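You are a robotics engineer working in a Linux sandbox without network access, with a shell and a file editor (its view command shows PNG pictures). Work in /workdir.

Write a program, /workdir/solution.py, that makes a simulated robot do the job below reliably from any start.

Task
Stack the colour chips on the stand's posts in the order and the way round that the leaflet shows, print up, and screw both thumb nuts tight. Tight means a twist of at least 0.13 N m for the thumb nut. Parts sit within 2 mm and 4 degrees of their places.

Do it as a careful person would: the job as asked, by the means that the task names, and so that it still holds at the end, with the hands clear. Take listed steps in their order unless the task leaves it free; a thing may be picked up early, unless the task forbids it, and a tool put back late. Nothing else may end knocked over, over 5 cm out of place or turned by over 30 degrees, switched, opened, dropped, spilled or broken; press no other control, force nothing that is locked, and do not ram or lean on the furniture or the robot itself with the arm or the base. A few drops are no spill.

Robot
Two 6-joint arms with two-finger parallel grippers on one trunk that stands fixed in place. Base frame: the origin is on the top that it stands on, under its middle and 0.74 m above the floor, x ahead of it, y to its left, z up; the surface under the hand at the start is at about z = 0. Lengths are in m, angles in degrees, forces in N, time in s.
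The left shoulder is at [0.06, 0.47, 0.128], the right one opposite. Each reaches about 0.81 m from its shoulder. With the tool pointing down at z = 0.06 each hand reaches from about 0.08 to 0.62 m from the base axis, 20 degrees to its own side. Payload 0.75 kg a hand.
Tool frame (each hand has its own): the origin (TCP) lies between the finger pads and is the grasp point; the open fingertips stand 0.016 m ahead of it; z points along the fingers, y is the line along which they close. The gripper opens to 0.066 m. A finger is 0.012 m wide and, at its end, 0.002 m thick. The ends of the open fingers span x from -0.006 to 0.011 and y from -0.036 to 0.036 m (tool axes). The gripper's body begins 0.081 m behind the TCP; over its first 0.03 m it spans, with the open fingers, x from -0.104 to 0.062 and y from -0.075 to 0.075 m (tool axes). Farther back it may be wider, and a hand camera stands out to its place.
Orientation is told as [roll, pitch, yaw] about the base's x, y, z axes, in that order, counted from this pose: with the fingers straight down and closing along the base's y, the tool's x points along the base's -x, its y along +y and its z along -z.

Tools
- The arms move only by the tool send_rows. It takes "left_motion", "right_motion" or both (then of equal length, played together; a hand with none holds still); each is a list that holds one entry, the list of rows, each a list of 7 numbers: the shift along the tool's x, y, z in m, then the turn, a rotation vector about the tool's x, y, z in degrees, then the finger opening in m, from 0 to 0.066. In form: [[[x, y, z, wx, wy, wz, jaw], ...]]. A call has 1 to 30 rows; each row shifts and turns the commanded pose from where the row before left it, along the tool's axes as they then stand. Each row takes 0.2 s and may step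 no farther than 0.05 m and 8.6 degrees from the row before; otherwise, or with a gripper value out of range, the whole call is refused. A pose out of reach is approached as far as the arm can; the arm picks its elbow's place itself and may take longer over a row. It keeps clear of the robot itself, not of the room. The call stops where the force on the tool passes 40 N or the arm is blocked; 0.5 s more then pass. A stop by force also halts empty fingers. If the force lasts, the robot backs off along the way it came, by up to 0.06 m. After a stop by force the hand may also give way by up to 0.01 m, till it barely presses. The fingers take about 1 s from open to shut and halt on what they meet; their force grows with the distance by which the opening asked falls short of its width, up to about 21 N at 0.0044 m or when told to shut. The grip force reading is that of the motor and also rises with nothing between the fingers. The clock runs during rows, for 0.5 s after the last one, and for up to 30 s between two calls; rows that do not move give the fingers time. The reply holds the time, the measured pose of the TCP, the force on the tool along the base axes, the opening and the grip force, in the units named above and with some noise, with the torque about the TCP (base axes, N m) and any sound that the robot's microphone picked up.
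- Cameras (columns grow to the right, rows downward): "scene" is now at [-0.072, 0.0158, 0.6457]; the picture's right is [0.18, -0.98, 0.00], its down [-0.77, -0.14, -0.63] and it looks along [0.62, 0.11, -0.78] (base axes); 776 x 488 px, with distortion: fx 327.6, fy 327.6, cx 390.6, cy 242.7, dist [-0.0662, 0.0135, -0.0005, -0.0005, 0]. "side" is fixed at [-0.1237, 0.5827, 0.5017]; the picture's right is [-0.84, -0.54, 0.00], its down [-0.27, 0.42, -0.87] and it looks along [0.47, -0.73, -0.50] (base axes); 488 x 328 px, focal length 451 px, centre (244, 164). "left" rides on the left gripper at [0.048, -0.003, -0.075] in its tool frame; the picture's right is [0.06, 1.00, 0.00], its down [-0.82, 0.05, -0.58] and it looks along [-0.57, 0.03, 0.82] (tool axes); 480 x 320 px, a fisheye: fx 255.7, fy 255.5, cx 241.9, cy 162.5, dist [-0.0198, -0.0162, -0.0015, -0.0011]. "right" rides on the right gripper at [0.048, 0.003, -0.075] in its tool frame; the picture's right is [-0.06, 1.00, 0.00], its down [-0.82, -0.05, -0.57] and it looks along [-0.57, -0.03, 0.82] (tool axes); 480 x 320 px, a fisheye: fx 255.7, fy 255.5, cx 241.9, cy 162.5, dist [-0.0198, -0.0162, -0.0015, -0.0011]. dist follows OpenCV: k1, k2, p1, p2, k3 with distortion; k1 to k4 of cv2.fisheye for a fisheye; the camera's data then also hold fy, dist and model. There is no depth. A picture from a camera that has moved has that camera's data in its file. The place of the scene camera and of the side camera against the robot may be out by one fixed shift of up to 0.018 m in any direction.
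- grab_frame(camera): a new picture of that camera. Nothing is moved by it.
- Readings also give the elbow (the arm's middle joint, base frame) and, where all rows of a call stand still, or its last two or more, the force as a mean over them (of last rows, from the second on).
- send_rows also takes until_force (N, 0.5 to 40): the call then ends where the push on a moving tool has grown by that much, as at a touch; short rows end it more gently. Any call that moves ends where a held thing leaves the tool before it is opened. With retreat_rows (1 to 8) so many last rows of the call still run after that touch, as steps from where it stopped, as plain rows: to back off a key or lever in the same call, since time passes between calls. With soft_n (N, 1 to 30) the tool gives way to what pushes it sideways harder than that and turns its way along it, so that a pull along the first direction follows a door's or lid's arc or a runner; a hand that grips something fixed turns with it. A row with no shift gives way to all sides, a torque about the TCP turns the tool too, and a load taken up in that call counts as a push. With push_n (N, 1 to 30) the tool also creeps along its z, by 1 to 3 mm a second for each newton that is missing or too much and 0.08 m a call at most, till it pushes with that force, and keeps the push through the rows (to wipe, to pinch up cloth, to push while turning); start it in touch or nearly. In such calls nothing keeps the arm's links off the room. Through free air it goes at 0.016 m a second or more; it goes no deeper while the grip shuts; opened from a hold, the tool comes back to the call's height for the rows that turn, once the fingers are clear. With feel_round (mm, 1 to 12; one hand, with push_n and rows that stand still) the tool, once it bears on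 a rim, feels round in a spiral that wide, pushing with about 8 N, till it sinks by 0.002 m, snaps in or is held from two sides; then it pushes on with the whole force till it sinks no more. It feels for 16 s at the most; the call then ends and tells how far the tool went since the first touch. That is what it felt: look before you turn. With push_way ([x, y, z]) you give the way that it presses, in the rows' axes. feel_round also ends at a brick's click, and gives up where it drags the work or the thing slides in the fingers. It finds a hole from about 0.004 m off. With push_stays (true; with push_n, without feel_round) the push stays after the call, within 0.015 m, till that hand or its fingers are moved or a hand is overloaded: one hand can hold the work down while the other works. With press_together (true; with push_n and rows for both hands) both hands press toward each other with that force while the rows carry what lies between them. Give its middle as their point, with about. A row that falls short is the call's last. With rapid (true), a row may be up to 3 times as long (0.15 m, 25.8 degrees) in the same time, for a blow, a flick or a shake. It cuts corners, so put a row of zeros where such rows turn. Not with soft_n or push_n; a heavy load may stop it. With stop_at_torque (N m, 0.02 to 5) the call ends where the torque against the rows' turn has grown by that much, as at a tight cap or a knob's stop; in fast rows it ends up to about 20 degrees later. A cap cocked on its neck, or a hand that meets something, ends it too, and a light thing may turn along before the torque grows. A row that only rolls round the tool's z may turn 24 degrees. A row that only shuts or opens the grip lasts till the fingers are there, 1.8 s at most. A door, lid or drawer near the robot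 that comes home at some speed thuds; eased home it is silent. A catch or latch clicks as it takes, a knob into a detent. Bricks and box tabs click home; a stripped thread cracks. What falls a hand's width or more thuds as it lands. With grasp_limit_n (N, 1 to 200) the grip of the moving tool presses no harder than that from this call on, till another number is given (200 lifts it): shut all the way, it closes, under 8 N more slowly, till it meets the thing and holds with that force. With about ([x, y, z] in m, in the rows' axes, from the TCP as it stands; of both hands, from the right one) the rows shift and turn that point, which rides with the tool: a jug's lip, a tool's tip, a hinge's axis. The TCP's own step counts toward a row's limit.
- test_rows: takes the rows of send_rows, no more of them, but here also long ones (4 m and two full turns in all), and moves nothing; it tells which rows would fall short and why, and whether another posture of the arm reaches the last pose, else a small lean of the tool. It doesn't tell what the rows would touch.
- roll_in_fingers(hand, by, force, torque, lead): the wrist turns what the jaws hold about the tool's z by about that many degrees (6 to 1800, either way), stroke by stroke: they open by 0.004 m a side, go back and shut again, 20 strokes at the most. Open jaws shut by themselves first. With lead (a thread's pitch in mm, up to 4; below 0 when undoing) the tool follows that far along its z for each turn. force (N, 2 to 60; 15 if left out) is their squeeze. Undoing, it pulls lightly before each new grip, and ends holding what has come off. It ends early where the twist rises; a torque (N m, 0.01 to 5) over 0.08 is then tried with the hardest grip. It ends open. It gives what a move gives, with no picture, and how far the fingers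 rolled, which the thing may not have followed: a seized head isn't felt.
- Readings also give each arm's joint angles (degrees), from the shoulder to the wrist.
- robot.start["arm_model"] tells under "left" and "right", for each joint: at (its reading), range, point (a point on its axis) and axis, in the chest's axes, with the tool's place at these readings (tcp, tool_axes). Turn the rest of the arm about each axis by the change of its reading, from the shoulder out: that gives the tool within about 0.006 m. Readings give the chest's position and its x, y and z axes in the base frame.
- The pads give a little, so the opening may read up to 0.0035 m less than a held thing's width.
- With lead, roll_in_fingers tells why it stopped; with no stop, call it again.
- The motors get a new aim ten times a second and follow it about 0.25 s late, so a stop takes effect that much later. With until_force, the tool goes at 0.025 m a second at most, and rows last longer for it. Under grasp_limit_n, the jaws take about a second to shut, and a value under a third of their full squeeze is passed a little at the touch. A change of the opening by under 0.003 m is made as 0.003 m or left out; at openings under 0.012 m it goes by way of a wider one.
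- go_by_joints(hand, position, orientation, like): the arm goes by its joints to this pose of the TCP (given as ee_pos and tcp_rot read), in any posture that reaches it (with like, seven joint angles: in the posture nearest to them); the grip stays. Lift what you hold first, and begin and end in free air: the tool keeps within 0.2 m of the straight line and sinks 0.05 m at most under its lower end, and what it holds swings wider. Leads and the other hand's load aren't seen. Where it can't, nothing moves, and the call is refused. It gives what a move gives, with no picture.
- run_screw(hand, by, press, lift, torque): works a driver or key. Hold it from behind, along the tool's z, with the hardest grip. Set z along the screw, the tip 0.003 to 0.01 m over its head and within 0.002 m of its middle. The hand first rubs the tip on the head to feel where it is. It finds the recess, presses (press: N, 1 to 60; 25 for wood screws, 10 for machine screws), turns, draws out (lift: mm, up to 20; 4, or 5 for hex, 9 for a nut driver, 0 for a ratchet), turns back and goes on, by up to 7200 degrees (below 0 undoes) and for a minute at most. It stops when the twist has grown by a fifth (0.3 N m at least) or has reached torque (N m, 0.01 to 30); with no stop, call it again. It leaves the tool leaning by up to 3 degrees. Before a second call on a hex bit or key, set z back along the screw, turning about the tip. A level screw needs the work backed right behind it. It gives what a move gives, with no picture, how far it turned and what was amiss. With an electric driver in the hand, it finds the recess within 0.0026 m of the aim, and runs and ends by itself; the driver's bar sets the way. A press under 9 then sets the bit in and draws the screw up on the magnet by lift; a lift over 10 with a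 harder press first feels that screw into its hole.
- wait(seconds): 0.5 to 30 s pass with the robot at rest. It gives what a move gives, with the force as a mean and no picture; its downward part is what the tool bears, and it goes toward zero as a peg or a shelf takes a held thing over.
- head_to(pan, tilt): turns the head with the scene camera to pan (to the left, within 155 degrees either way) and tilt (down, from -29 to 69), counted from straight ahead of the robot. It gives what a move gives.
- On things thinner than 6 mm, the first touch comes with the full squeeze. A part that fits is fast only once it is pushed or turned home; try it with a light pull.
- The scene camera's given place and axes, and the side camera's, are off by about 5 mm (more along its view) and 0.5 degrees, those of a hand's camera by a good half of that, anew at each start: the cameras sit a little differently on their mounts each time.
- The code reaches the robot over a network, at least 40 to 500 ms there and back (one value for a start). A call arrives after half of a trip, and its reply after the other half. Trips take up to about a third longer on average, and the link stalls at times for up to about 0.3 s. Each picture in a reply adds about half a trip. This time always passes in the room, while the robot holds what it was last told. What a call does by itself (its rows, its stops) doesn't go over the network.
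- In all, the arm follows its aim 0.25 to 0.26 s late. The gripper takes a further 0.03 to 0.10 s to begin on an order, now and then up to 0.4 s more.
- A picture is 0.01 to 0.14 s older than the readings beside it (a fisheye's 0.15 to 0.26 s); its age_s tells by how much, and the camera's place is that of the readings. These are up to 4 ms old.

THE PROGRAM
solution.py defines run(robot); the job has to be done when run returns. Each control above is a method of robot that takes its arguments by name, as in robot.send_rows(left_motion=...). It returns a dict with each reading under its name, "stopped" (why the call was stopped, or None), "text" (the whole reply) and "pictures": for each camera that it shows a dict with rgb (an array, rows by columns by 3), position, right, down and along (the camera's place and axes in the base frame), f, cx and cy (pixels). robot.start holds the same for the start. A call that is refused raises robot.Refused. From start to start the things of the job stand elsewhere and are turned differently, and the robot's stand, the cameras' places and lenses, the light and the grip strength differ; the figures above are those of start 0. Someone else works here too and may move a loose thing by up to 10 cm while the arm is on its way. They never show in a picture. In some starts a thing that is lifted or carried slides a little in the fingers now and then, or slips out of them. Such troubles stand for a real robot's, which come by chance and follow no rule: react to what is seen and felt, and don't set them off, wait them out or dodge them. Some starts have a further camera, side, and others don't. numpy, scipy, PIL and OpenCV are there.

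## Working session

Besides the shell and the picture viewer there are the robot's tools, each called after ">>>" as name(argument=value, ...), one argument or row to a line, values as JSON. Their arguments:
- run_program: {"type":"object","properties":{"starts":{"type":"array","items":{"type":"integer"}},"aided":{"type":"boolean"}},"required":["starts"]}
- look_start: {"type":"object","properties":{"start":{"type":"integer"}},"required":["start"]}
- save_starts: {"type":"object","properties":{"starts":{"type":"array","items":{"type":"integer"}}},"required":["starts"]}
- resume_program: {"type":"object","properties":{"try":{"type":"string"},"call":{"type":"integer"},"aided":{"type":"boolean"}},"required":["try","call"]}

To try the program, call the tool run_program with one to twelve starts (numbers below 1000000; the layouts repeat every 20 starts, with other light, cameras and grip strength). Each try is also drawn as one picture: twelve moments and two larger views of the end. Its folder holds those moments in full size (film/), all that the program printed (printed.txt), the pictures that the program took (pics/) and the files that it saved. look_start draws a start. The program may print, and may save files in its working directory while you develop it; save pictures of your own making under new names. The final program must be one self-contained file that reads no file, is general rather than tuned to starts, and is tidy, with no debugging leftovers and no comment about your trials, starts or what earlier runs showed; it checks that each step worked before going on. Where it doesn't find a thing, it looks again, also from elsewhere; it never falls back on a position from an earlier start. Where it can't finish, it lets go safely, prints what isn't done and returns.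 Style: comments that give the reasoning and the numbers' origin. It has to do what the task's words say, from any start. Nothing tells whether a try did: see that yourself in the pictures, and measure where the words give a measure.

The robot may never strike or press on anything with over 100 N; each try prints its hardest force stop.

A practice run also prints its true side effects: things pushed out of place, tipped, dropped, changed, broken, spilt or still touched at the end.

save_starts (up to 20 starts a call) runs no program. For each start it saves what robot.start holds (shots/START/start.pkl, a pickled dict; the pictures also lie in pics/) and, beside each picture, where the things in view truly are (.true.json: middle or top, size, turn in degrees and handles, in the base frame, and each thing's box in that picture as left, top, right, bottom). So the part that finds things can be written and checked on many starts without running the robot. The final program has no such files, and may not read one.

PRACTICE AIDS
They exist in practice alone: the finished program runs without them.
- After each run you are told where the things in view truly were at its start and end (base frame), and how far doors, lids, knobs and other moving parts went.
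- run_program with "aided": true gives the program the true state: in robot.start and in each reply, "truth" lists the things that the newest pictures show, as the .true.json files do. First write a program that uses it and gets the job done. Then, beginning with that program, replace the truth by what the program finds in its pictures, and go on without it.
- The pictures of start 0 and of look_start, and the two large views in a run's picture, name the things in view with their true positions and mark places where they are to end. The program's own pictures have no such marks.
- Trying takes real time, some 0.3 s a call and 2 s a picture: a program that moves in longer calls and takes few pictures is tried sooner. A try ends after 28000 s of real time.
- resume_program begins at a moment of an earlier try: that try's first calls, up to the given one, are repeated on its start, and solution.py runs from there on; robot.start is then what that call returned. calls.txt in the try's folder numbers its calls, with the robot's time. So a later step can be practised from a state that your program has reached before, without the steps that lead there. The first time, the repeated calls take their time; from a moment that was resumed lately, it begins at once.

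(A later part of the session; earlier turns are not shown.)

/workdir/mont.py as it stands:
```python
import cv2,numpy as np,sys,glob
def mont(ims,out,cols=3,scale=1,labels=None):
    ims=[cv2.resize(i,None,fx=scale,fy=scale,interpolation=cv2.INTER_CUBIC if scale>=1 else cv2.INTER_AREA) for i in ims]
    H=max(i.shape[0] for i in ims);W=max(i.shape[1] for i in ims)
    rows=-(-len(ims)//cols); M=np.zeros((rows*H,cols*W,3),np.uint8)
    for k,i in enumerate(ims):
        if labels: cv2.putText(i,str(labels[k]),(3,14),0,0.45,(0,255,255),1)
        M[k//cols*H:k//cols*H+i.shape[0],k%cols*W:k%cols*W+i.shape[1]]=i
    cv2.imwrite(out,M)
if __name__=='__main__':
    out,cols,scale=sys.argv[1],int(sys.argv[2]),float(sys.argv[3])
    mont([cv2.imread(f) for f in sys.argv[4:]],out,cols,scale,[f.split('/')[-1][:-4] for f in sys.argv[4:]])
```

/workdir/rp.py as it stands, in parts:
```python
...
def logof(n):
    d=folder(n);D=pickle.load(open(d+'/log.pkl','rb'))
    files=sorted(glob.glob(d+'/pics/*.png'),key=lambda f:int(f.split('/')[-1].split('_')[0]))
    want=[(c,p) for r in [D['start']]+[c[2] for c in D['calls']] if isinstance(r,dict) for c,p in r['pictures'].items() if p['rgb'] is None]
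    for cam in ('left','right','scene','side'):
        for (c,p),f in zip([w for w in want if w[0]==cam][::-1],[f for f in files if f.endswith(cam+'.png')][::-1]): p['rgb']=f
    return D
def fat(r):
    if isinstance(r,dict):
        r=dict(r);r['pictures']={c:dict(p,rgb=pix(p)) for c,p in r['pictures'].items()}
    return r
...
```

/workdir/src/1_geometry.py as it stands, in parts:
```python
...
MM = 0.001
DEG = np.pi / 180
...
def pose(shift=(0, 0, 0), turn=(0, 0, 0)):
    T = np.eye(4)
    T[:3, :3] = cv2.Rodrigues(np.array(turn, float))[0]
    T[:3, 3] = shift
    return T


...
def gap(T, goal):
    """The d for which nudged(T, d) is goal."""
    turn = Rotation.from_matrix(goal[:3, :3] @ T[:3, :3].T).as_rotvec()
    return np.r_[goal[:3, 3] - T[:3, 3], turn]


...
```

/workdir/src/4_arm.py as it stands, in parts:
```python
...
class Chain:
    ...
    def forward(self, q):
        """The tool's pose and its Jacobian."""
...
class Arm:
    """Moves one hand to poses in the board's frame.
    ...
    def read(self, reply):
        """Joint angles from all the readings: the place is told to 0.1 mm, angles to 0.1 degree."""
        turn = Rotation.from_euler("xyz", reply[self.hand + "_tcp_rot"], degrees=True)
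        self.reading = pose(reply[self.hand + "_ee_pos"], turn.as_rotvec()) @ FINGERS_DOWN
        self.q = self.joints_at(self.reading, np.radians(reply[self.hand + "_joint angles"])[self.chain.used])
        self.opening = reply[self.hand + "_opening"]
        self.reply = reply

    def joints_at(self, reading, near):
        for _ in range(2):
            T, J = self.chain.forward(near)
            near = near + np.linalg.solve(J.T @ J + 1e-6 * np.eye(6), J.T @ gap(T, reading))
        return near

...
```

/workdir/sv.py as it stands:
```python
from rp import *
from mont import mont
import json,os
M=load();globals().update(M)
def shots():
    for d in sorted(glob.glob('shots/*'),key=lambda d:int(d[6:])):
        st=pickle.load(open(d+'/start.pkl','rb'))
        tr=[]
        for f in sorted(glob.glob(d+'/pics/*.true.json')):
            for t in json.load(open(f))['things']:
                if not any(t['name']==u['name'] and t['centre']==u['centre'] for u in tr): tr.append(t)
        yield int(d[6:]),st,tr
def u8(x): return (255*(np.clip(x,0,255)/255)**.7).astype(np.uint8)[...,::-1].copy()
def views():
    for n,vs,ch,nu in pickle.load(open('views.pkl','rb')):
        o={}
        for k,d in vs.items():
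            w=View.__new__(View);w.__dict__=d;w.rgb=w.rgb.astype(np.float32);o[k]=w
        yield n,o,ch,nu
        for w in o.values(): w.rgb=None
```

>>> run_program(
  starts=[4,18,6],
)

```text
start 4: the program ran to its end; ended at 396 s after 178 calls; force stops 0; side effects: none; picture: runs/011_start4/film.png
truly, at the start (base frame, m): black chip middle [0.408, 0.131, 0.018], turned -90.0 degrees; brown chip middle [0.28, -0.167, 0.018], turned -90.0 degrees; red chip middle [0.408, -0.315, 0.018], turned -90.0 degrees; orange chip middle [0.28, 0.057, 0.018], turned -90.0 degrees; yellow chip middle [0.28, -0.315, 0.018], turned -90.0 degrees; green chip middle [0.408, 0.205, 0.018], turned -90.0 degrees; teal chip middle [0.28, 0.131, 0.018], turned -90.0 degrees; blue chip middle [0.408, -0.167, 0.018], turned -90.0 degrees; purple chip middle [0.28, -0.241, 0.018], turned -90.0 degrees; pink chip middle [0.28, 0.205, 0.018], turned -90.0 degrees; cover chip middle [0.408, 0.057, 0.018], turned -90.0 degrees; thumb nut middle [0.101, -0.1, 0.007], turned -142.0 degrees; thumb nut middle [0.195, -0.267, 0.01], turned -107.0 degrees; chip stand middle [0.332, -0.055, 0.041], turned -90.0 degrees; kit board middle [0.345, -0.055, 0.008], turned -90.0 degrees; colour chip leaflet middle [0.605, 0.007, 0.133], turned -88.0 degrees
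truly, at the end (base frame, m): black chip middle [0.408, 0.131, 0.018], turned -90.0 degrees; brown chip middle [0.28, -0.167, 0.018], turned -90.0 degrees; red chip middle [0.408, -0.315, 0.018], turned -90.0 degrees; orange chip middle [0.28, 0.057, 0.018], turned -90.0 degrees; yellow chip middle [0.28, -0.315, 0.018], turned -90.0 degrees; green chip middle [0.408, 0.205, 0.018], turned -90.0 degrees; teal chip middle [0.28, 0.131, 0.018], turned -90.0 degrees; blue chip middle [0.408, -0.167, 0.018], turned -90.0 degrees; purple chip middle [0.28, -0.241, 0.018], turned -90.0 degrees; pink chip middle [0.28, 0.205, 0.018], turned -90.0 degrees; cover chip middle [0.408, 0.057, 0.018], turned -90.0 degrees; thumb nut middle [0.293, -0.06, 0.072], turned -135.0 degrees; thumb nut middle [0.195, -0.267, 0.01], turned -107.0 degrees; chip stand middle [0.32, -0.057, 0.041], turned -84.0 degrees; kit board middle [0.345, -0.055, 0.008], turned -90.0 degrees; teal t-shirt middle [0.447, 0.468, 0.044], its own corners (two of the hem, then the upper outer ends) [[0.353, 0.459, 0.004], [0.457, 0.487, 0.002], [0.366, 0.339, 0.012], [0.378, 0.527, 0.001]], the middle of its top edge [0.557, 0.435, 0.004], 12% lying open

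start 18: the program ran to its end; ended at 109 s after 64 calls; force stops 0; side effects: none; picture: runs/011_start18/film.png
truly, at the start (base frame, m): black chip middle [0.408, 0.131, 0.018], turned -90.0 degrees; brown chip middle [0.28, -0.167, 0.018], turned -90.0 degrees; red chip middle [0.408, -0.315, 0.018], turned -90.0 degrees; orange chip middle [0.28, 0.057, 0.018], turned -90.0 degrees; yellow chip middle [0.28, -0.315, 0.018], turned -90.0 degrees; green chip middle [0.408, 0.205, 0.018], turned -90.0 degrees; teal chip middle [0.28, 0.131, 0.018], turned -90.0 degrees; blue chip middle [0.408, -0.167, 0.018], turned -90.0 degrees; purple chip middle [0.28, -0.241, 0.018], turned -90.0 degrees; pink chip middle [0.28, 0.205, 0.018], turned -90.0 degrees; cover chip middle [0.408, 0.057, 0.018], turned -90.0 degrees; thumb nut middle [0.195, 0.005, 0.01], turned 27.0 degrees; thumb nut middle [0.138, -0.199, 0.007], turned 43.0 degrees; chip stand middle [0.332, -0.055, 0.041], turned -90.0 degrees; kit board middle [0.345, -0.055, 0.008], turned -90.0 degrees; teal t-shirt middle [0.447, 0.468, 0.044], its own corners (two of the hem, then the upper outer ends) [[0.353, 0.46, 0.004], [0.457, 0.487, 0.002], [0.366, 0.339, 0.012], [0.378, 0.528, 0.001]], the middle of its top edge [0.557, 0.436, 0.004], 12% lying open
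truly, at the end (base frame, m): black chip middle [0.408, 0.131, 0.018], turned -90.0 degrees; brown chip middle [0.28, -0.167, 0.018], turned -90.0 degrees; red chip middle [0.408, -0.315, 0.018], turned -90.0 degrees; orange chip middle [0.28, 0.057, 0.018], turned -90.0 degrees; yellow chip middle [0.28, -0.315, 0.018], turned -90.0 degrees; green chip middle [0.408, 0.205, 0.018], turned -90.0 degrees; teal chip middle [0.28, 0.131, 0.018], turned -90.0 degrees; blue chip middle [0.408, -0.167, 0.018], turned -90.0 degrees; purple chip middle [0.28, -0.241, 0.018], turned -90.0 degrees; pink chip middle [0.28, 0.205, 0.018], turned -90.0 degrees; cover chip middle [0.408, 0.057, 0.018], turned -90.0 degrees; thumb nut middle [0.195, 0.005, 0.01], turned 27.0 degrees; thumb nut middle [0.138, -0.199, 0.007], turned 43.0 degrees; chip stand middle [0.332, -0.055, 0.041], turned -90.0 degrees; kit board middle [0.345, -0.055, 0.008], turned -90.0 degrees; teal t-shirt middle [0.447, 0.468, 0.044], its own corners (two of the hem, then the upper outer ends) [[0.353, 0.46, 0.004], [0.457, 0.487, 0.002], [0.366, 0.339, 0.012], [0.378, 0.528, 0.001]], the middle of its top edge [0.557, 0.436, 0.004], 12% lying open

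start 6: the program ran to its end; ended at 509 s after 263 calls; force stops 0; side effects: none; picture: runs/011_start6/film.png
truly, at the start (base frame, m): black chip middle [0.408, 0.031, 0.018], turned -90.0 degrees; brown chip middle [0.28, -0.267, 0.018], turned -90.0 degrees; red chip middle [0.408, -0.415, 0.018], turned -90.0 degrees; orange chip middle [0.28, -0.043, 0.018], turned -90.0 degrees; yellow chip middle [0.28, -0.415, 0.018], turned -90.0 degrees; green chip middle [0.408, 0.105, 0.018], turned -90.0 degrees; teal chip middle [0.28, 0.031, 0.018], turned -90.0 degrees; blue chip middle [0.408, -0.267, 0.018], turned -90.0 degrees; purple chip middle [0.28, -0.341, 0.018], turned -90.0 degrees; pink chip middle [0.28, 0.105, 0.018], turned -90.0 degrees; cover chip middle [0.408, -0.043, 0.018], turned -90.0 degrees; thumb nut middle [0.16, -0.249, 0.007], turned -60.0 degrees; thumb nut middle [0.213, -0.176, 0.015], turned 58.0 degrees; chip stand middle [0.332, -0.155, 0.041], turned -90.0 degrees; kit board middle [0.345, -0.155, 0.008], turned -90.0 degrees; colour chip leaflet middle [0.621, -0.146, 0.133], turned -90.0 degrees
truly, at the end (base frame, m): black chip middle [0.408, 0.031, 0.018], turned -90.0 degrees; brown chip middle [0.28, -0.267, 0.018], turned -90.0 degrees; red chip middle [0.408, -0.415, 0.018], turned -90.0 degrees; orange chip middle [0.28, -0.043, 0.018], turned -90.0 degrees; yellow chip middle [0.28, -0.415, 0.018], turned -90.0 degrees; green chip middle [0.408, 0.105, 0.018], turned -90.0 degrees; teal chip middle [0.28, 0.031, 0.018], turned -90.0 degrees; blue chip middle [0.408, -0.267, 0.018], turned -90.0 degrees; purple chip middle [0.28, -0.341, 0.018], turned -90.0 degrees; pink chip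 middle [0.28, 0.105, 0.018], turned -90.0 degrees; cover chip middle [0.408, -0.043, 0.018], turned -90.0 degrees; thumb nut middle [0.365, -0.175, 0.072], turned -69.0 degrees; thumb nut middle [0.299, -0.16, 0.072], turned 45.0 degrees; teal t-shirt middle [0.447, 0.368, 0.044], its own corners (two of the hem, then the upper outer ends) [[0.353, 0.359, 0.004], [0.457, 0.387, 0.002], [0.366, 0.239, 0.012], [0.378, 0.427, 0.001]], the middle of its top edge [0.557, 0.335, 0.004], 12% lying open; chip stand middle [0.325, -0.166, 0.041], turned -103.0 degrees; kit board middle [0.345, -0.155, 0.008], turned -90.0 degrees
```

```bash
cd /workdir; grep -v '^$' runs/011_start6/printed.txt | sed -n 12,135p | sed 's/ res \[.*//; s/  */ /g' | cut -c1-190
```

```text
 19 34 FASTEN 0
 19 34 SEARCH_NUTS
 19 34 SCENE_VIEWS
 24 42 look r True 0.81 d [ 0.3 -1. 1. ] tool [-46.1 -96.2 116.2 0. -0.1 50.1] stand [-12.9 0.4 -0. ] 0.81
 26 46 look r True 0.86 d [ 0.8 2.3 -2.5] tool [-46.5 54.6 114.8 -0.7 -0.4 -50.6] stand [-13. 0.4 0. ] 0.82
 28 49 look r True 0.85 d [ 1.2 0.1 -0.2] tool [-132.5 -22.2 117.3 0.2 -0.1 -0. ] stand [-13. 0.3 0. ] 0.76
 28 49 nut [-132.6 -20.7 15.6 0. -0. -0. ] [(3.4, 15.5, 0), (2.4, 15.6, 0), (2.5, 16.7, 22), (3.2, 16.4, 27), (3.6, 15.9, 26), (3.9, 16.2, 27)]
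 28 49 TAKE right nut [ 1.5 0. 11.5 0. 180. 0. ]
 30 51 look r True 0.90 d [ 0. -0.1 -0.1] tool [-129.7 -18.5 116.5 0.3 -0.2 0.2] stand [-13. 0.2 0. ] 0.81
 32 56 look r True 0.79 d [-0.5 -0.3 -0.2] tool [-126.2 -15.1 51.5 3.4 -2.3 -0.1] stand [-12.9 0.1 -0. ] 0.74
 32 56 miss 1.9
 34 61 look r True 0.82 d [-0. -0.1 0.1] tool [-126.7 -14.9 51.3 3.4 -2. 0. ] stand [-12.9 0.1 -0. ] 0.76
 34 61 miss 1.4
 35 64 lower True 0.3 F [-0.8, -1.2, 3.2]
 36 66 grip 0 0.0249 tool [-129.2 -20.3 27.3 -0.1 -0.2 -0.2]
 37 66 look r True 0.87 d [ 0.1 -0.2 -0.1] tool [-129.5 -20.3 27.2 -0.2 -0.1 -0.2] stand [-12.9 0.1 -0. ] 0.84 held [ -3.2 0. -11.8 0. 0.2 0. ] 0.00 3.0 [ -2.8 -0.5 -11.8]
 38 69 SEAT_NUT right 0
 40 70 look r True 0.92 d [0.3 0.1 0.4] tool [-35.6 0.4 114. -0.1 -0.3 0.5] stand [-12.9 0.1 -0. ] 0.92 held [ -3.2 0. -11.8 0. 0.2 0. ] 0.00 2.7 [ -2.6 -0.4 -11.8]
 42 75 look r True 0.91 d [-0. 0.1 0.1] tool [-36.9 0.7 104.5 1.1 -1. 0.1] stand [-12.9 0.1 -0. ] 0.91 held [ -3.2 0. -11.8 0. 0.2 0. ] 0.00 3.2 [ -2.6 -0.4 -11.8]
 42 75 miss 0.9
 44 80 look r True 0.92 d [-0.2 0.2 0. ] tool [-35.6 1.6 103.5 1.3 -1.3 0.1] stand [-12.9 0.1 -0. ] 0.89 held [ -3.2 0. -11.8 0. 0.2 0. ] 0.00 3.7 [ -2.6 -0.4 -11.8]
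 44 80 miss 1.1
 46 85 look r True 0.90 d [-0. 0.1 -0.2] tool [-36.9 1. 106.2 1.4 -1. -0. ] stand [-12.8 0.1 -0. ] 0.92 held [ -3.2 0. -11.8 0. 0.2 0. ] 0.00 4.0 [ -2.6 -0.3 -11.8]
 46 85 miss 1.0
 51 92 lower True 0.6 F [-5.0, -7.5, 14.0]
 52 92 look r True 0.93 d [-0. -0. -0.] tool [-36.5 0.8 88.3 -0.7 0.4 -0.1] stand [-12.8 0.3 -0. ] 0.94 held [ -3.2 0. -11.8 0. 0.2 0. ] 0.00 5.0 [ -2.1 -0.3 -11.8]
 52 92 SCREW right 0
 53 94 roll 112 0 0.0243 lead 0.54 Mz 0.03 tool [-38. -0. 84.1]
 54 96 grip 0.04 0.0404 tool [ -38. 0.4 84.1 -1.8 -0.9 -111.1]
 55 100 roll -309 0.04 0.0404 lead -0.31 Mz 0.05 tool [-37.3 -0.4 85. ]
 56 100 look r True 0.88 d [-1.7 0.5 -0. ] tool [ -39.2 0.4 85.2 -0.9 -2.7 -161.9] stand [-13.4 0.3 -0.5] 0.87
 58 105 look r True 0.91 d [0.4 1. 0. ] tool [ -40.8 2. 99.8 2.5 1.5 -161.5] stand [-13.5 0.3 -0.4] 0.91
 58 105 miss 1.0
 59 107 lower True -0.1 F [-1.2, -2.6, 0.9]
 60 108 grip 0.04 0.0404 tool [ -41.4 1.9 86.4 0.4 0. -161.5]
 61 112 roll 310 0 0.0241 lead 0.01 Mz 0.02 tool [-40.2 0.5 85.6]
 62 114 grip 0.04 0.0402 tool [ -40.3 1. 85.6 0.6 0. -111.8]
 63 118 roll -310 0.04 0.0402 lead -0.40 Mz -0.03 tool [-38.9 1.4 86.3]
 64 118 look r True 0.90 d [ 0.1 0.1 -0.1] tool [ -39. 1.3 86.2 1. -0.2 -162.1] stand [-13.6 0.5 -0.3] 0.87
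 66 122 look r True 0.89 d [-0.3 -0.2 -0.1] tool [ -41.8 1.1 98. 2. 1.5 -161.9] stand [-13.5 0.4 -0.3] 0.86
 66 122 miss 0.5
 67 125 lower True -0.2 F [-1.6, -1.9, 1.3]
 68 126 grip 0.04 0.0402 tool [ -41.8 0.6 86.6 0.2 0.2 -162. ]
 69 130 roll 310 0 0.0246 lead 0.41 Mz 0.06 tool [-41. -0.8 86.3]
 70 132 grip 0.04 0.0396 tool [ -41.1 -0.4 86.3 0.6 0.1 -111.5]
 71 136 roll -310 0.04 0.0396 lead -0.18 Mz 0.0 tool [-39.8 0. 86.8]
 72 136 look r True 0.90 d [0.3 0.3 0.2] tool [ -40.2 0.1 86.9 0.7 -0.1 -162. ] stand [-14.1 0.1 -0.1] 0.83
 74 141 look r True 0.92 d [ 0.1 -0.1 -0.2] tool [ -42.5 1.3 98.9 2. 1.4 -161.8] stand [-14. 0.2 -0. ] 0.89
 74 141 miss 0.9
 75 143 lower True -1.6 F [-2.2, -2.2, 1.1]
 76 144 grip 0.04 0.0396 tool [ -41.8 1.4 84.8 0.3 0. -161.8]
 77 148 roll 310 0 0.0249 lead 0.39 Mz 0.06 tool [-40.6 0.2 84.2]
 78 150 grip 0.04 0.0399 tool [ -40.6 0.3 84.7 0.5 -0.2 -111.3]
 79 154 roll -310 0.04 0.0399 lead -0.31 Mz -0.04 tool [-39.1 0.9 84.5]
 80 154 look r True 0.90 d [-0. 0. 0.1] tool [ -39.3 0.6 84.5 1.2 -0.3 -161.8] stand [-14.3 0. -0. ] 0.85
 82 158 look r True 0.92 d [-0.1 0. -0.2] tool [ -42.1 1.3 99. 2. 1.4 -161.7] stand [-14.2 0. 0. ] 0.91
 82 158 miss 0.8
 83 161 lower True -0.7 F [-0.9, -1.2, 3.3]
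 84 162 grip 0.04 0.0399 tool [ -41.1 2. 86.4 0.4 0. -161.8]
 85 166 roll 310 0 0.0248 lead 0.40 Mz 0.11 tool [-40.8 0.3 85.8]
 86 168 grip 0.04 0.0398 tool [ -40.2 1.4 85.7 0.9 0.1 -111.2]
 87 172 roll -310 0.04 0.0398 lead -0.42 Mz 0.01 tool [-39.1 1.1 85.7]
 88 172 look r True 0.90 d [ 0.1 -0.1 0. ] tool [ -39.6 0.7 85.9 1.1 -0.3 -162. ] stand [-14.2 0.1 0.1] 0.85
 90 177 look r True 0.92 d [-0.1 0. 0.2] tool [ -42.3 0.8 97.5 2. 1.5 -162.2] stand [-14.2 0.1 0.1] 0.93
 90 177 miss 0.4
 91 179 lower True -0.8 F [-2.6, -3.7, 1.8]
 92 180 grip 0.04 0.0398 tool [ -42.2 0. 86.1 0.1 -0.2 -162.2]
 93 184 roll 310 0 0.0243 lead 0.10 Mz 0.01 tool [-43.1 -1.2 85.5]
 94 186 grip 0.04 0.0404 tool [ -43.1 -0.7 85.5 0. 0. -111.4]
 95 189 roll -310 0.04 0.0404 lead -0.20 Mz -0.01 tool [-41.9 -0.9 85.9]
 96 189 look r True 0.91 d [ 0.1 -0.1 0. ] tool [ -42.4 -1.1 85.7 0.2 -0.8 -161.8] stand [-16.1 0.5 0.2] 0.86
 98 194 look r True 0.90 d [-0.1 0.2 -0.2] tool [ -43.5 2.7 99.7 2.3 1.8 -161.8] stand [-16. 0.5 0.2] 0.92
 98 194 miss 1.7
 100 199 look r True 0.92 d [ 0. -0.1 -0.2] tool [ -44.6 1.1 98.5 1.9 1.4 -161.5] stand [-15.9 0.5 0.2] 0.91
 100 199 miss 0.9
 101 202 lower True -1.3 F [-3.7, -3.4, 0.2]
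 102 203 grip 0.04 0.0404 tool [ -44.4 0.8 85.2 0.1 -0.2 -161.8]
 103 207 roll 310 0 0.0248 lead -0.39 Mz 0.01 tool [-46.1 0.7 84.9]
 104 208 grip 0.04 0.0398 tool [ -46.1 0.8 85.3 0. -0.2 -111.4]
 105 212 roll -310 0.04 0.0398 lead -0.42 Mz -0.06 tool [-44.6 1.5 85.2]
 106 212 look r True 0.91 d [ 0.4 -0.1 0.2] tool [ -44.8 1.3 85.4 0.4 -0.6 -161.5] stand [-18.7 2.7 0.1] 0.88
 108 217 look r True 0.92 d [-0.2 0.1 -0.3] tool [ -46.7 3.1 98.6 1.9 1.6 -161.5] stand [-18.5 2.7 0.1] 0.90
 108 217 miss 0.4
 109 219 lower True -2.2 F [-3.9, -4.4, 0.1]
 110 221 grip 0.04 0.0398 tool [ -46.7 2.4 84.2 -0.2 -0.3 -161.6]
 111 223 roll 49 0 0.0249 lead -0.05 Mz 0.09 tool [-46. 2.7 84.2]
 112 224 grip 0.04 0.0399 tool [-46. 2.7 84.6 0.1 0.4 149.3]
 113 226 roll -50 0.04 0.0399 lead -0.55 Mz -0.03 tool [-45.9 3.8 84.6]
 114 226 look r True 0.90 d [0.1 0.1 0. ] tool [ -46.1 3.7 84.6 0.5 -0.3 -161.3] stand [-18.9 2.3 0.5] 0.87
 116 231 look r True 0.91 d [-0.1 -0. 0.2] tool [ -48. 2.4 97.4 1.7 1.4 -161.3] stand [-18.8 2.3 0.6] 0.90
 116 231 miss 1.3
 118 236 look r True 0.92 d [ 0. -0.2 -0.2] tool [ -47.2 3.2 97.9 1.6 1.5 -161.2] stand [-18.8 2.3 0.6] 0.94
 118 236 miss 1.0
 119 238 lower True -2.4 F [-1.8, -3.1, 1.1]
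 120 239 grip 0.04 0.0399 tool [ -46.3 2.9 84. 0.2 -0.2 -161.2]
 121 241 roll 12 0 0.0244 lead -0.04 Mz 0.06 tool [-45. 1.8 84. ]
 122 243 roll 12 0 0.0244 lead -0.08 Mz 0.02 tool [-44.9 1.7 84. ]
 123 244 roll 12 0 0.0244 lead 0.07 Mz 0.09 tool [-44.8 1.8 84. ]
 124 246 roll 12 0 0.0244 lead 0.12 Mz 0.09 tool [-44.7 1.7 83.9]
 125 248 roll 12 0 0.0244 lead 0.02 Mz 0.1 tool [-44.6 1.6 83.9]
 126 249 roll 12 0 0.0244 lead -0.23 Mz 0.02 tool [-44.6 1.6 84. ]
 127 251 roll 12 0 0.0243 lead -0.01 Mz -0.01 tool [-44.6 1.4 84. ]
 128 253 roll 12 0 0.0243 lead -0.06 Mz 0.04 tool [-44.5 1.4 83.9]
 129 254 roll 12 0 0.0243 lead -0.37 Mz 0.04 tool [-44.5 1.2 83.9]
 130 256 roll 12 0 0.0243 lead -0.40 Mz 0.03 tool [-44.5 1.1 83.9]
 131 257 roll 12 0 0.0243 lead -0.07 Mz 0.06 tool [-44.6 1.2 83.7]
 132 259 roll 12 0 0.0241 lead 0.24 Mz 0.09 tool [-44.6 1.2 83.6]
 133 261 roll 12 0 0.0241 lead 1.19 Mz 0.24 tool [-44.8 1.1 83.6]
 134 262 roll 3 0 0.0241 lead 1.92 Mz 0.38 tool [-44.8 1. 83.5]
 135 263 roll 3 0 0.0244 lead 2.54 Mz 0.47 tool [-45.2 0.8 83.4]
 136 264 grip 0.04 0.0404 tool [-45.2 0.8 83.6 0.4 0. 39.4]
 137 266 FASTEN 1
 137 266 SEARCH_NUTS
 137 266 SCENE_VIEWS
 142 273 look r True 0.79 d [-0.7 0.2 -0.1] tool [-107. -166.5 111.9 -0.3 -0.2 50.2] stand [-18.6 2.4 0.6] 0.63
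 144 277 look r True 0.87 d [ 0.3 -0.1 0.7] tool [-104.3 -17.4 115.4 -0.3 -0.2 -49.8] stand [-18.5 2.3 0.7] 0.71
 146 280 look r True 0.89 d [-0.1 0.3 -0. ] tool [-189.8 -94.5 114.7 0.1 -0.4 -0. ] stand [-18.4 2.4 0.7] 0.87
 146 280 nut [-185.2 -94.5 7.6 1.7 -7. -0.1] [(0.5, 7.4, 0), (1.4, 7.6, 0), (0.4, 7.6, 7), (0.5, 7.6, 6), (0.5, 7.6, 6), (0.5, 7.6, 6)]
 146 280 TAKE right nut [ 1.5 0. 11.5 0. 180. 0. ]
 148 282 look r True 0.91 d [ 0. -0.2 -0. ] tool [-183.1 -94.6 113.1 -0.5 -0.2 0. ] stand [-18.4 2.5 0.7] 0.97
 150 287 look r True 0.89 d [-0.2 -1. -0.3] tool [-178.8 -85.5 41.6 4.9 -2.7 -0.1] stand [-18.4 2.5 0.7] 0.96
 150 287 miss 2.4
 152 292 look r True 0.88 d [-0.1 -0.2 -0.1] tool [-179.3 -85.4 41. 4.8 -2.6 -0.4] stand [-18.3 2.5 0.7] 0.91
 152 292 miss 2.3
```

```bash
cd /workdir && cat > lg.sh <<'E'
#!/bin/bash
# lg.sh RUN:START from to [grep]  compact trace between call numbers
d=$(ls -d runs/$(printf %03d ${1%%:*})_start${1##*:})
grep -v '^$' $d/printed.txt | awk -v a=$2 -v b=$3 '{if($1~/^[0-9]+$/)c=$1; if(c>=a&&c<=b)print}' | grep -E "${4:-.}" | sed 's/ res \[.*//; s/  */ /g; s/\[ /[/g; s/ \]/]/g; s/ True//; s/ d \[[^]]*\]//' | cut -c1-170
E
chmod +x lg.sh; ./lg.sh 11:6 160 270 'look|roll [0-9]|Try' | awk '/roll/{r=1;print;next} r||/Try/{print;r=0}' ; echo; ./lg.sh 11:4 0 400 'Try|nut \[|^ *[0-9]+ +[0-9]+ [A-Z]' | head -40;  ./lg.sh 11:18 19 30
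```

```text
 176 341 roll 119 0 0.0241 lead -0.26 Mz 0.0 tool [23.9 2.1 86.9]
 179 346 look r 0.90 tool [22.1 2.2 87. -1.5 -2. -168.6] stand [-18.6 2.4 0.6] 0.93
 180 350 roll 310 0 0.0241 lead -0.21 Mz 0.0 tool [23.6 2.3 86.8]
 183 356 look r 0.89 tool [23.9 3.3 87.7 -1. -1.3 -168.6] stand [-18.3 2. 0.3] 0.89
 189 370 roll 310 0 0.0246 lead -0.04 Mz 0.07 tool [21.6 -2.7 84.1]
 192 375 look r 0.90 tool [21.6 -2.5 84.1 -1. -1. -168.9] stand [-18.9 0.4 -1.3] 0.89
 197 387 roll 310 0 0.0249 lead -0.07 Mz 0.03 tool [21.1 -5.5 84.8]
 200 393 look r 0.90 tool [21.3 -4.7 84.6 -0.6 -0.6 -169.4] stand [-19.3 -1.4 -3.] 0.91
 201 397 roll 310 0 0.0243 lead 0.02 Mz 0.09 tool [21.5 -6.9 84.5]
 204 402 look r 0.91 tool [21.4 -6.6 84.6 -1.1 -0.9 -169.8] stand [-19.2 -2.5 -4.] 0.92
 209 415 roll 309 0 0.0244 lead -0.06 Mz 0.07 tool [20.8 -10.2 85.7]
 212 420 look r 0.87 tool [21. -10.2 85.9 -0.5 -0.9 -169.8] stand [-19.5 -4.2 -5.8] 0.80
 219 437 roll 310 0 0.0248 lead -0.37 Mz 0.09 tool [20.3 -11.4 84.7]
 222 442 look r 0.88 tool [20.7 -11.4 85.3 -0.5 -0.7 -170.2] stand [-20. -4.8 -6.5] 0.84
 227 453 roll 41 0 0.025 lead -0.50 Mz 0.02 tool [19.3 -9.3 85.5]
 230 456 look r 0.88 tool [19. -9.1 86.1 -0.5 -0. -170.4] stand [-19.9 -5.1 -6.9] 0.83
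 231 458 roll 12 0 0.0244 lead -0.43 Mz 0.01 tool [20.4 -10.2 86.3]
 232 460 roll 12 0 0.0244 lead -0.08 Mz 0.1 tool [20.5 -10.1 86.3]
 233 461 roll 12 0 0.0244 lead -0.26 Mz 0.11 tool [20.6 -10. 86.3]
 234 463 roll 12 0 0.0244 lead -0.32 Mz 0.07 tool [20.7 -10. 86.2]
 235 465 roll 12 0 0.0244 lead -0.07 Mz 0.05 tool [20.9 -10.1 86.4]
 236 466 roll 12 0 0.0244 lead -0.02 Mz 0.07 tool [21. -10.1 86.4]
 237 468 roll 12 0 0.0244 lead -0.19 Mz 0.04 tool [21.2 -10.2 86.4]
 238 469 roll 12 0 0.0244 lead -0.16 Mz 0.06 tool [21.2 -10.2 86.3]
 239 471 roll 12 0 0.0244 lead -0.40 Mz 0.04 tool [21.4 -10.4 86.2]
 240 473 roll 12 0 0.0244 lead -0.23 Mz 0.0 tool [21.5 -10.5 86.2]
 241 474 roll 12 0 0.0244 lead -0.25 Mz 0.0 tool [21.9 -10.6 86.2]
 242 476 roll 12 0 0.0244 lead -0.56 Mz 0.04 tool [22.1 -10.8 86.1]
 243 478 roll 12 0 0.0244 lead 0.09 Mz 0.09 tool [22.2 -11. 86.1]
 244 479 roll 12 0 0.0244 lead 0.54 Mz 0.15 tool [22.1 -11.5 85.7]
 245 481 roll 12 0 0.0244 lead 0.87 Mz 0.17 tool [22.1 -11.6 85.7]
 246 482 roll 12 0 0.025 lead 1.46 Mz 0.29 tool [22. -11.9 85.7]
 247 484 roll 3 0 0.025 lead 1.15 Mz 0.28 tool [22.2 -11.6 85.9]
 248 485 roll 3 0 0.025 lead 0.48 Mz 0.2 tool [22. -11.6 85.9]
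 249 486 roll 12 0 0.0244 lead 1.20 Mz 0.27 tool [21.7 -11.8 85.8]
 250 488 roll 3 0 0.0244 lead 1.86 Mz 0.41 tool [21.7 -11.9 85.6]
 251 489 roll 3 0 0.0248 lead 1.43 Mz 0.33 tool [21. -11.6 86.]
 252 490 roll 3 0 0.0249 lead 1.07 Mz 0.3 tool [21.2 -11.8 85.8]
 253 492 roll 12 0 0.0249 lead 0.67 Mz 0.16 tool [20.9 -11.6 85.7]
 254 493 roll 12 0 0.0244 lead 1.53 Mz 0.34 tool [19.8 -10.5 85.4]
 255 495 roll 3 0 0.0244 lead 1.83 Mz 0.36 tool [19.5 -10.1 85.4]
 256 496 roll 3 0 0.0246 lead 0.97 Mz 0.22 tool [19.1 -9.3 85.7]
 257 498 roll 12 0 0.0238 lead -0.25 Mz 0.09 tool [18.9 -8.3 85.7]
 258 499 roll 12 0 0.0232 lead 0.74 Mz 0.23 tool [19.6 -8.1 85.8]
 259 501 roll 12 0 0.0195 lead 1.55 Mz 0.34 tool [20.4 -7.1 86.9]
 260 502 roll 3 0 0.0193 lead 2.39 Mz 0.42 tool [20.4 -8. 87.]

 0 0 SCENE_VIEWS
 4 7 CALIBRATE right
 11 24 CALIBRATE left
 19 40 FASTEN 0
 19 40 SEARCH_NUTS
 19 40 SCENE_VIEWS
 28 58 nut [-244.2 -46. 7.8 -0.8 -12.2 1.6] [(1.0, 7.4, 0), (1.9, 7.7, 0), (0.7, 7.8, 12), (1.3, 8.0, 24), (1.2, 8.1, 27), (1.3, 8.0, 23)]
 28 58 TAKE right nut [1.5 0. 11.5 0. 180. 0.]
 36 75 SEAT_NUT right 0
 47 96 SCREW right 0
 123 271 FASTEN 1
 123 271 SEARCH_NUTS
 123 271 SCENE_VIEWS
 132 289 nut [-149.9 -211.8 9.7 2.7 -43.2 -0.] [(4.3, 8.0, 0), (5.0, 8.6, 0), (1.5, 9.7, 43), (4.1, 8.9, 22), (4.2, 8.9, 24), (4.4, 8.8, 28)]
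 132 289 STAND_UP right nut
 132 289 TAKE right nut [-2.1 0. 11.4 0. 158.4 0.]
Trying again: the nut is no longer where it was
 134 294 RECOVER
 134 294 FASTEN 1
 134 294 SEARCH_NUTS
 134 294 SCENE_VIEWS
 143 314 nut [-149.8 -211.7 9.6 1.5 -43.3 0.3] [(4.5, 8.0, 0), (5.2, 8.6, 0), (1.7, 9.6, 43), (4.5, 8.8, 28), (4.6, 8.8, 26), (4.3, 9.0, 28)]
 143 314 STAND_UP right nut
 143 314 TAKE right nut [-2.1 0. 11.4 0. 158.3 0.]
Trying again: the nut is no longer where it was
 145 319 RECOVER
 145 319 FASTEN 1
 145 319 SEARCH_NUTS
 145 319 SCENE_VIEWS
 154 340 nut [-149.9 -211.6 9.7 1. -43.9 5.9] [(4.6, 7.9, 0), (5.3, 8.6, 0), (1.7, 9.7, 44), (4.4, 9.0, 28), (4.6, 8.9, 28), (4.6, 8.9, 30)]
 154 340 STAND_UP right nut
 154 340 TAKE right nut [-2.2 0. 11.4 0. 158.1 0.]
Trying again: the nut is no longer where it was
 156 345 RECOVER
 156 345 FASTEN 1
 156 345 SEARCH_NUTS
 156 345 SCENE_VIEWS
 165 365 nut [-149.9 -211.7 9.8 1.5 -45.8 -0.2] [(4.8, 7.8, 0), (5.5, 8.5, 0), (1.8, 9.8, 46), (4.6, 8.8, 30), (4.8, 8.7, 29), (4.6, 8.8, 29)]
 165 365 STAND_UP right nut
 165 365 TAKE right nut [-2.3 0. 11.3 0. 157.1 0.]
 19 34 look l 0.86 tool [-48.9 148.2 141. 0.6 -0.2 40.3] stand [-12.9 0.7 0.] 0.79
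 19 34 FASTEN 0
 19 34 SEARCH_NUTS
 19 34 SCENE_VIEWS
 24 42 look r 0.89 tool [-74.6 -15.8 115.4 0.1 0.1 50.2] stand [-12.9 0.6 -0.] 0.96
 26 45 look r 0.81 tool [-157.9 60.5 115.3 -0.3 -0.3 0.2] stand [-12.8 0.5 -0.] 0.84
 26 45 nut [-150.5 60.7 9.9 -0.9 -35.1 -1.4] [(2.7, 8.5, 0), (3.4, 9.8, 0), (0.9, 9.9, 35), (1.9, 9.5, 30), (2.2, 9.3, 25), (1.1, 9.9, 35)]
 26 45 STAND_UP right nut
 26 45 TAKE right nut [-1.4 0. 11.5 0. 162.4 0.]
 28 48 look r 0.90 tool [-159.7 61. 115.3 -0.5 -53. -1.8] stand [-12.9 0.4 -0.] 0.95
Trying again: the nut is no longer where it was
 28 48 RECOVER
 28 48 FASTEN 0
 28 48 SEARCH_NUTS
 28 48 SCENE_VIEWS
```

```bash
cd /workdir && grep miss runs/011_start6/printed.txt | sed 's/  */ /g' | cut -c1-130; echo; grep miss runs/011_start4/printed.txt | sed 's/  */ /g'| cut -c1-130;  ./lg.sh 11:4 40 123 'roll [0-9]|lower' | paste -sd' ' | sed 's/tool \[[^]]*\]//g; s/F \[[^]]*\]//g'
```

```text
 32 56 miss 1.9 res [ 0.03 0.15 0.22 0.32 -0.11 -0.18] sag [ 0.01 -0.2 -0.11 0.16 -0.02 -0.12]
 34 61 miss 1.4 res [ 0.04 0.08 0.21 0.14 -0.12 0. ] sag [ 0.02 -0.16 -0.05 0.25 -0.04 -0.16]
 42 75 miss 0.9 res [-0. -0.11 0.11 -0.1 -0.29 0.16] sag [ 0.02 -0.2 -0.01 0.24 -0.14 -0.1 ]
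 44 80 miss 1.1 res [-0. -0.17 0.06 0.04 0.11 0.08] sag [ 0.02 -0.28 0.02 0.26 -0.09 -0.05]
 46 85 miss 1.0 res [ 0.03 0.1 0.1 -0.2 -0.28 0.1 ] sag [ 0.03 -0.27 0.1 0.18 -0.22 -0.01]
 58 105 miss 1.0 res [-0.23 0.15 -0.04 0.49 0. -0.34] sag [-0. -0.24 0.12 0.25 -0.2 -0.04]
 66 122 miss 0.5 res [-0.12 -0.03 -0.02 0.22 0.03 -0.19] sag [ 0. -0.25 0.1 0.22 -0.16 -0.05]
 74 141 miss 0.9 res [-0.23 -0.01 0.09 0.24 -0.15 -0.21] sag [-0.02 -0.27 0.15 0.2 -0.18 -0.02]
 82 158 miss 0.8 res [-0.15 -0.03 0.14 0.22 -0.13 -0.23] sag [-0.04 -0.31 0.25 0.19 -0.23 -0.04]
 90 177 miss 0.4 res [-0.13 -0.06 -0.11 0.21 0.14 -0.31] sag [-0.05 -0.35 0.24 0.2 -0.16 -0.11]
 98 194 miss 1.7 res [-0.17 0.02 0.14 0.23 0.04 -0.3 ] sag [-0.07 -0.37 0.34 0.19 -0.14 -0.16]
 100 199 miss 0.9 res [-0.19 0.03 -0.01 0.19 -0.09 -0.07] sag [-0.1 -0.38 0.35 0.18 -0.15 -0.12]
 108 217 miss 0.4 res [-0.04 0.03 -0. 0.1 -0.03 -0.07] sag [-0.09 -0.37 0.35 0.17 -0.12 -0.14]
 116 231 miss 1.3 res [-0.18 -0.04 -0.16 0.13 0.08 -0.26] sag [-0.14 -0.38 0.29 0.18 -0.07 -0.2 ]
 118 236 miss 1.0 res [-0.13 -0.13 0.13 0.03 -0.12 -0.14] sag [-0.17 -0.46 0.37 0.17 -0.14 -0.24]
 150 287 miss 2.4 res [-0.12 -0.12 0.16 0.41 0.23 -0.56] sag [-0.15 -0.48 0.4 0.29 0.01 -0.38]
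 152 292 miss 2.3 res [-0.14 -0.19 0.11 0.4 0.22 -0.74] sag [-0.17 -0.56 0.44 0.4 0.15 -0.61]
 154 297 miss 1.7 res [-0.26 -0.09 0.07 0.49 0.13 -0.78] sag [-0.2 -0.58 0.46 0.52 0.22 -0.79]
 156 302 miss 0.2 res [-0.1 -0.06 0.01 0.18 0.01 0.03] sag [-0.19 -0.58 0.43 0.54 0.26 -0.68]
 164 318 miss 1.9 res [-0.06 -0.01 0.04 -0.17 -0.18 -0.04] sag [-0.19 -0.58 0.45 0.42 0.2 -0.66]
 166 323 miss 2.6 res [-0.04 0.01 0.1 -0.24 -0.45 0.19] sag [-0.21 -0.55 0.45 0.3 0.04 -0.56]
 168 328 miss 1.6 res [-0.09 0.05 -0.12 0.07 -0.16 -0.18] sag [-0.22 -0.53 0.39 0.28 -0.01 -0.58]
 170 332 miss 0.9 res [-0.06 -0.13 0.01 -0.07 -0.05 0.04] sag [-0.22 -0.57 0.37 0.22 0.01 -0.55]
 185 361 miss 0.8 res [-0.07 0.04 -0.17 0.11 0.11 -0.15] sag [-0.24 -0.57 0.34 0.21 0.03 -0.56]
 194 380 miss 0.2 res [-0.03 0.07 0.02 0.02 -0.01 0.02] sag [-0.24 -0.57 0.36 0.19 0.04 -0.53]
 206 407 miss 0.9 res [-0.04 0.11 -0.01 -0.01 0.03 0. ] sag [-0.27 -0.5 0.35 0.18 0.05 -0.53]
 214 425 miss 1.4 res [-0.08 0.07 -0.08 -0.01 -0.09 -0.11] sag [-0.28 -0.47 0.32 0.14 0.02 -0.57]
 216 430 miss 1.0 res [-0.07 0.06 -0.03 0.04 -0.11 -0.08] sag [-0.3 -0.44 0.31 0.15 -0.02 -0.6 ]
 224 447 miss 1.2 res [-0.12 0. -0.03 0.02 0.07 -0.04] sag [-0.34 -0.43 0.31 0.15 -0.03 -0.63]

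 32 66 miss 0.7 res [-0.06 0.21 0.05 0.31 0.03 -0.22] sag [-0.04 -0.16 -0.18 0.16 0.02 -0.11]
 40 83 miss 1.9 res [-0.07 0. 0. -0.16 -0.04 0.13] sag [-0.08 -0.14 -0.2 0.09 0.01 -0.06]
 42 89 miss 0.7 res [-0.01 -0.07 0.1 -0.12 -0.04 0.05] sag [-0.08 -0.17 -0.17 0.05 0.02 -0.04]
 53 110 miss 1.4 res [-0.16 0.17 -0.17 0.19 0.39 -0.15] sag [-0.09 -0.15 -0.12 0.07 0.05 -0.05]
 55 116 miss 0.8 res [-0.18 0.2 -0.18 0.24 0.33 -0.23] sag [-0.11 -0.11 -0.1 0.07 0.06 -0.06]
 67 147 miss 0.7 res [-0.14 0.04 -0.2 0.18 0.36 -0.19] sag [-0.12 -0.13 -0.11 0.07 0.12 -0.06]
 79 178 miss 0.6 res [-0.11 0.08 -0.19 0.18 0.27 -0.08] sag [-0.13 -0.12 -0.13 0.08 0.17 -0.05]
 87 198 miss 0.4 res [-0.05 0.12 -0.2 0.18 0.25 -0.1 ] sag [-0.12 -0.07 -0.2 0.08 0.22 -0.02]
 95 218 miss 0.7 res [-0.05 -0.02 0.03 0.21 0.06 -0.14] sag [-0.11 -0.1 -0.12 0.11 0.17 -0.03]
 103 234 miss 0.7 res [-0.09 -0.02 -0.15 0.09 0.35 -0.03] sag [-0.12 -0.12 -0.14 0.12 0.23 -0.01]
 46 96 lower False 2.3   48 99 roll 98 0 0.0245 lead 0.37 Mz -0.04   56 119 lower 0.8   58 125 roll 310 0 0.0245 lead 0.32 Mz 0.04   62 136 roll 310 0 0.0248 lead 0.48 Mz 0.04   68 150 lower 0.3   70 156 roll 310 0 0.0245 lead 0.66 Mz 0.04   74 167 roll 310 0 0.0245 lead 0.26 Mz 0.04   80 181 lower 1.5   82 187 roll 310 0 0.0248 lead 0.47 Mz 0.0   88 201 lower -0.7   90 207 roll 310 0 0.0248 lead 0.36 Mz 0.07   96 221 lower -0.8   98 225 roll 63 0 0.0245 lead 0.25 Mz 0.02   104 237 lower -2.1   106 241 roll 12 0 0.0245 lead -0.11 Mz 0.03   107 243 roll 12 0 0.0245 lead 0.15 Mz 0.03   108 245 roll 12 0 0.0245 lead 0.18 Mz 0.01   109 247 roll 12 0 0.0245 lead 0.02 Mz 0.03   110 248 roll 12 0 0.0245 lead 0.55 Mz 0.12   111 250 roll 12 0 0.0245 lead 0.12 Mz 0.07   112 252 roll 12 0 0.0245 lead 0.13 Mz 0.05   113 254 roll 12 0 0.0245 lead 0.25 Mz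 0.01   114 256 roll 12 0 0.0245 lead 0.41 Mz -0.01   115 258 roll 12 0 0.0245 lead 0.66 Mz 0.08   116 260 roll 12 0 0.0245 lead 1.00 Mz 0.11   117 262 roll 12 0 0.0245 lead 1.46 Mz 0.21   118 263 roll 3 0 0.0245 lead 1.61 Mz 0.25   119 265 roll 3 0 0.0245 lead 1.70 Mz 0.21   120 266 roll 3 0 0.0245 lead 1.74 Mz 0.17   121 268 roll 3 0 0.0245 lead 2.20 Mz 0.3 
```

```bash
cd /workdir && cat > t13.py <<'E'
from sv import *
D=logof('11:6');st=fat(D['start'])
class R: start=st
A=Arm(R,'right')
T0,J=A.chain.forward(A.chain.home)
print('axis vs z',J[3:,5]@T0[:3,:3],'lever',J[:3,5]/MM, 'reading gap',gap(T0,A.reading)/np.r_[[MM]*3,[DEG]*3])
for name,f in (('none',lambda r:r),('4,1',lambda r:np.r_[r[:3].round(4),r[3:].round(1)]),('4,2',lambda r:np.r_[r[:3].round(4),r[3:].round(2)])):
    T=T0.copy();out=[]
    for i,(n,k,r) in enumerate(D['calls']):
        if n=='send_rows' and 'right_motion' in k:
            rows=np.array(k['right_motion'][0])
            for row in rows:
                row=f(row);T=T@pose(row[:3],row[3:6]*DEG)
            if len(rows)>=19 and np.abs(rows[-1,:3]).max()<.003 and np.abs(rows[-1,:3]).max()>0:
                A.read(r);out.append(np.r_[i+1,(A.joints_at(T,A.q)-A.q)/DEG])
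    print(name);print(np.array(out)[::3])
print(D['calls'][60][2]['text'][:900])
E
python3 t13.py
```

```text
axis vs z [0. 0. 1.] lever [ 0.01 -0.13  0.  ] reading gap [ 0.    0.1  -0.2  -0.01  0.02  0.04]
none
[[ 31.     0.03  -0.07   0.08   0.53  -0.05  -0.4 ]
 [ 43.     0.03  -0.46   0.08   0.3    0.02   0.07]
 [ 65.     0.02  -0.28   0.07   0.08  -0.13  -0.04]
 [ 89.    -0.07  -0.45   0.23   0.18  -0.05  -0.24]
 [107.    -0.07  -0.34   0.35   0.08  -0.15  -0.14]
 [149.    -0.13  -0.51   0.47   0.53   0.36  -0.69]
 [155.    -0.19  -0.57   0.37   0.56   0.37  -0.41]
 [167.    -0.25  -0.48   0.26   0.22  -0.11  -0.61]
 [193.    -0.24  -0.56   0.42   0.07  -0.02  -0.45]
 [215.    -0.34  -0.38   0.29   0.07  -0.18  -0.65]]
4,1
[[ 31.    -0.17  -0.24  -0.11   1.07   0.19  -0.67]
 [ 43.    -0.29  -1.08   0.62   0.84  -0.83   0.69]
 [ 65.     0.18  -1.03   0.8   -0.27  -1.33   2.59]
 [ 89.     0.38  -1.04   0.79  -0.7   -1.22   2.44]
 [107.     0.67  -0.8    0.83  -1.26  -1.39   2.54]
 [149.     1.84   0.69   0.61  -2.84  -2.09   4.38]
 [155.     1.86   0.56   0.55  -2.84  -2.14   4.47]
 [167.     0.32  -1.82   1.42  -0.31  -2.06   0.71]
 [193.     0.2   -2.15   2.03  -0.06  -2.5    0.52]
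 [215.     0.37  -2.22   2.35  -0.48  -3.39  -0.35]]
4,2
[[ 31.    -0.01  -0.14   0.02   0.49   0.09  -0.4 ]
 [ 43.    -0.02  -0.41  -0.13   0.36   0.13  -0.03]
 [ 65.     0.04  -0.25  -0.13   0.1   -0.    -0.06]
 [ 89.    -0.03  -0.33  -0.07   0.22   0.04  -0.16]
 [107.     0.04  -0.15   0.     0.11  -0.1    0.03]
 [149.     0.12   0.12  -0.07   0.43   0.2   -0.21]
 [155.     0.12   0.02  -0.15   0.44   0.21   0.19]
 [167.    -0.05  -0.22  -0.2    0.25   0.01  -0.17]
 [193.    -0.    -0.44   0.22   0.13  -0.08  -0.07]
 [215.     0.    -0.22   0.07   0.09  -0.26  -0.02]]
time_s: 112.3
left_ee_pos: [0.2475, 0.3834, 0.2529]
left_tcp_rot: [-1.8, 0.7, -1.0]
left_ft_force: [-0.4, 0.2, -0.4]
left_moment: [0.01, 0.0, 0.0]
left_opening: 0.066
left_finger_force: 0.1
left_joint angles: [22.9, -28.7, 0.0, 112.5, 2.0, 96.2, 22.1]
left_elbow: [-0.0249, 0.5061, 0.4201]
right_ee_pos: [0.3067, -0.1569, 0.0843]
right_tcp_rot: [0.6, -1.1, -107.4]
right_ft_force: [1.3, -0.1, 0.9]
right_moment: [-0.27, 0.13, 0.02]
right_opening: 0.0241
right_finger_force: 31.0
right_joint angles: [52.2, 13.4, 0.0, 100.6, -1.1, 66.8, 160.0]
right_elbow: [0.138, -0.3691, 0.4059]
right joints allow a turn about the tool's z of: [10.0, -330.0]
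chest position: [-0.0001, 0.0001, 0.1282]
chest axes: [[1.0, 0.0, 0.0], [0.0, 1.0, 0.0], [0.0, 0.0, 1.0]]
head pan, tilt: [-10.1, 54.0]
```

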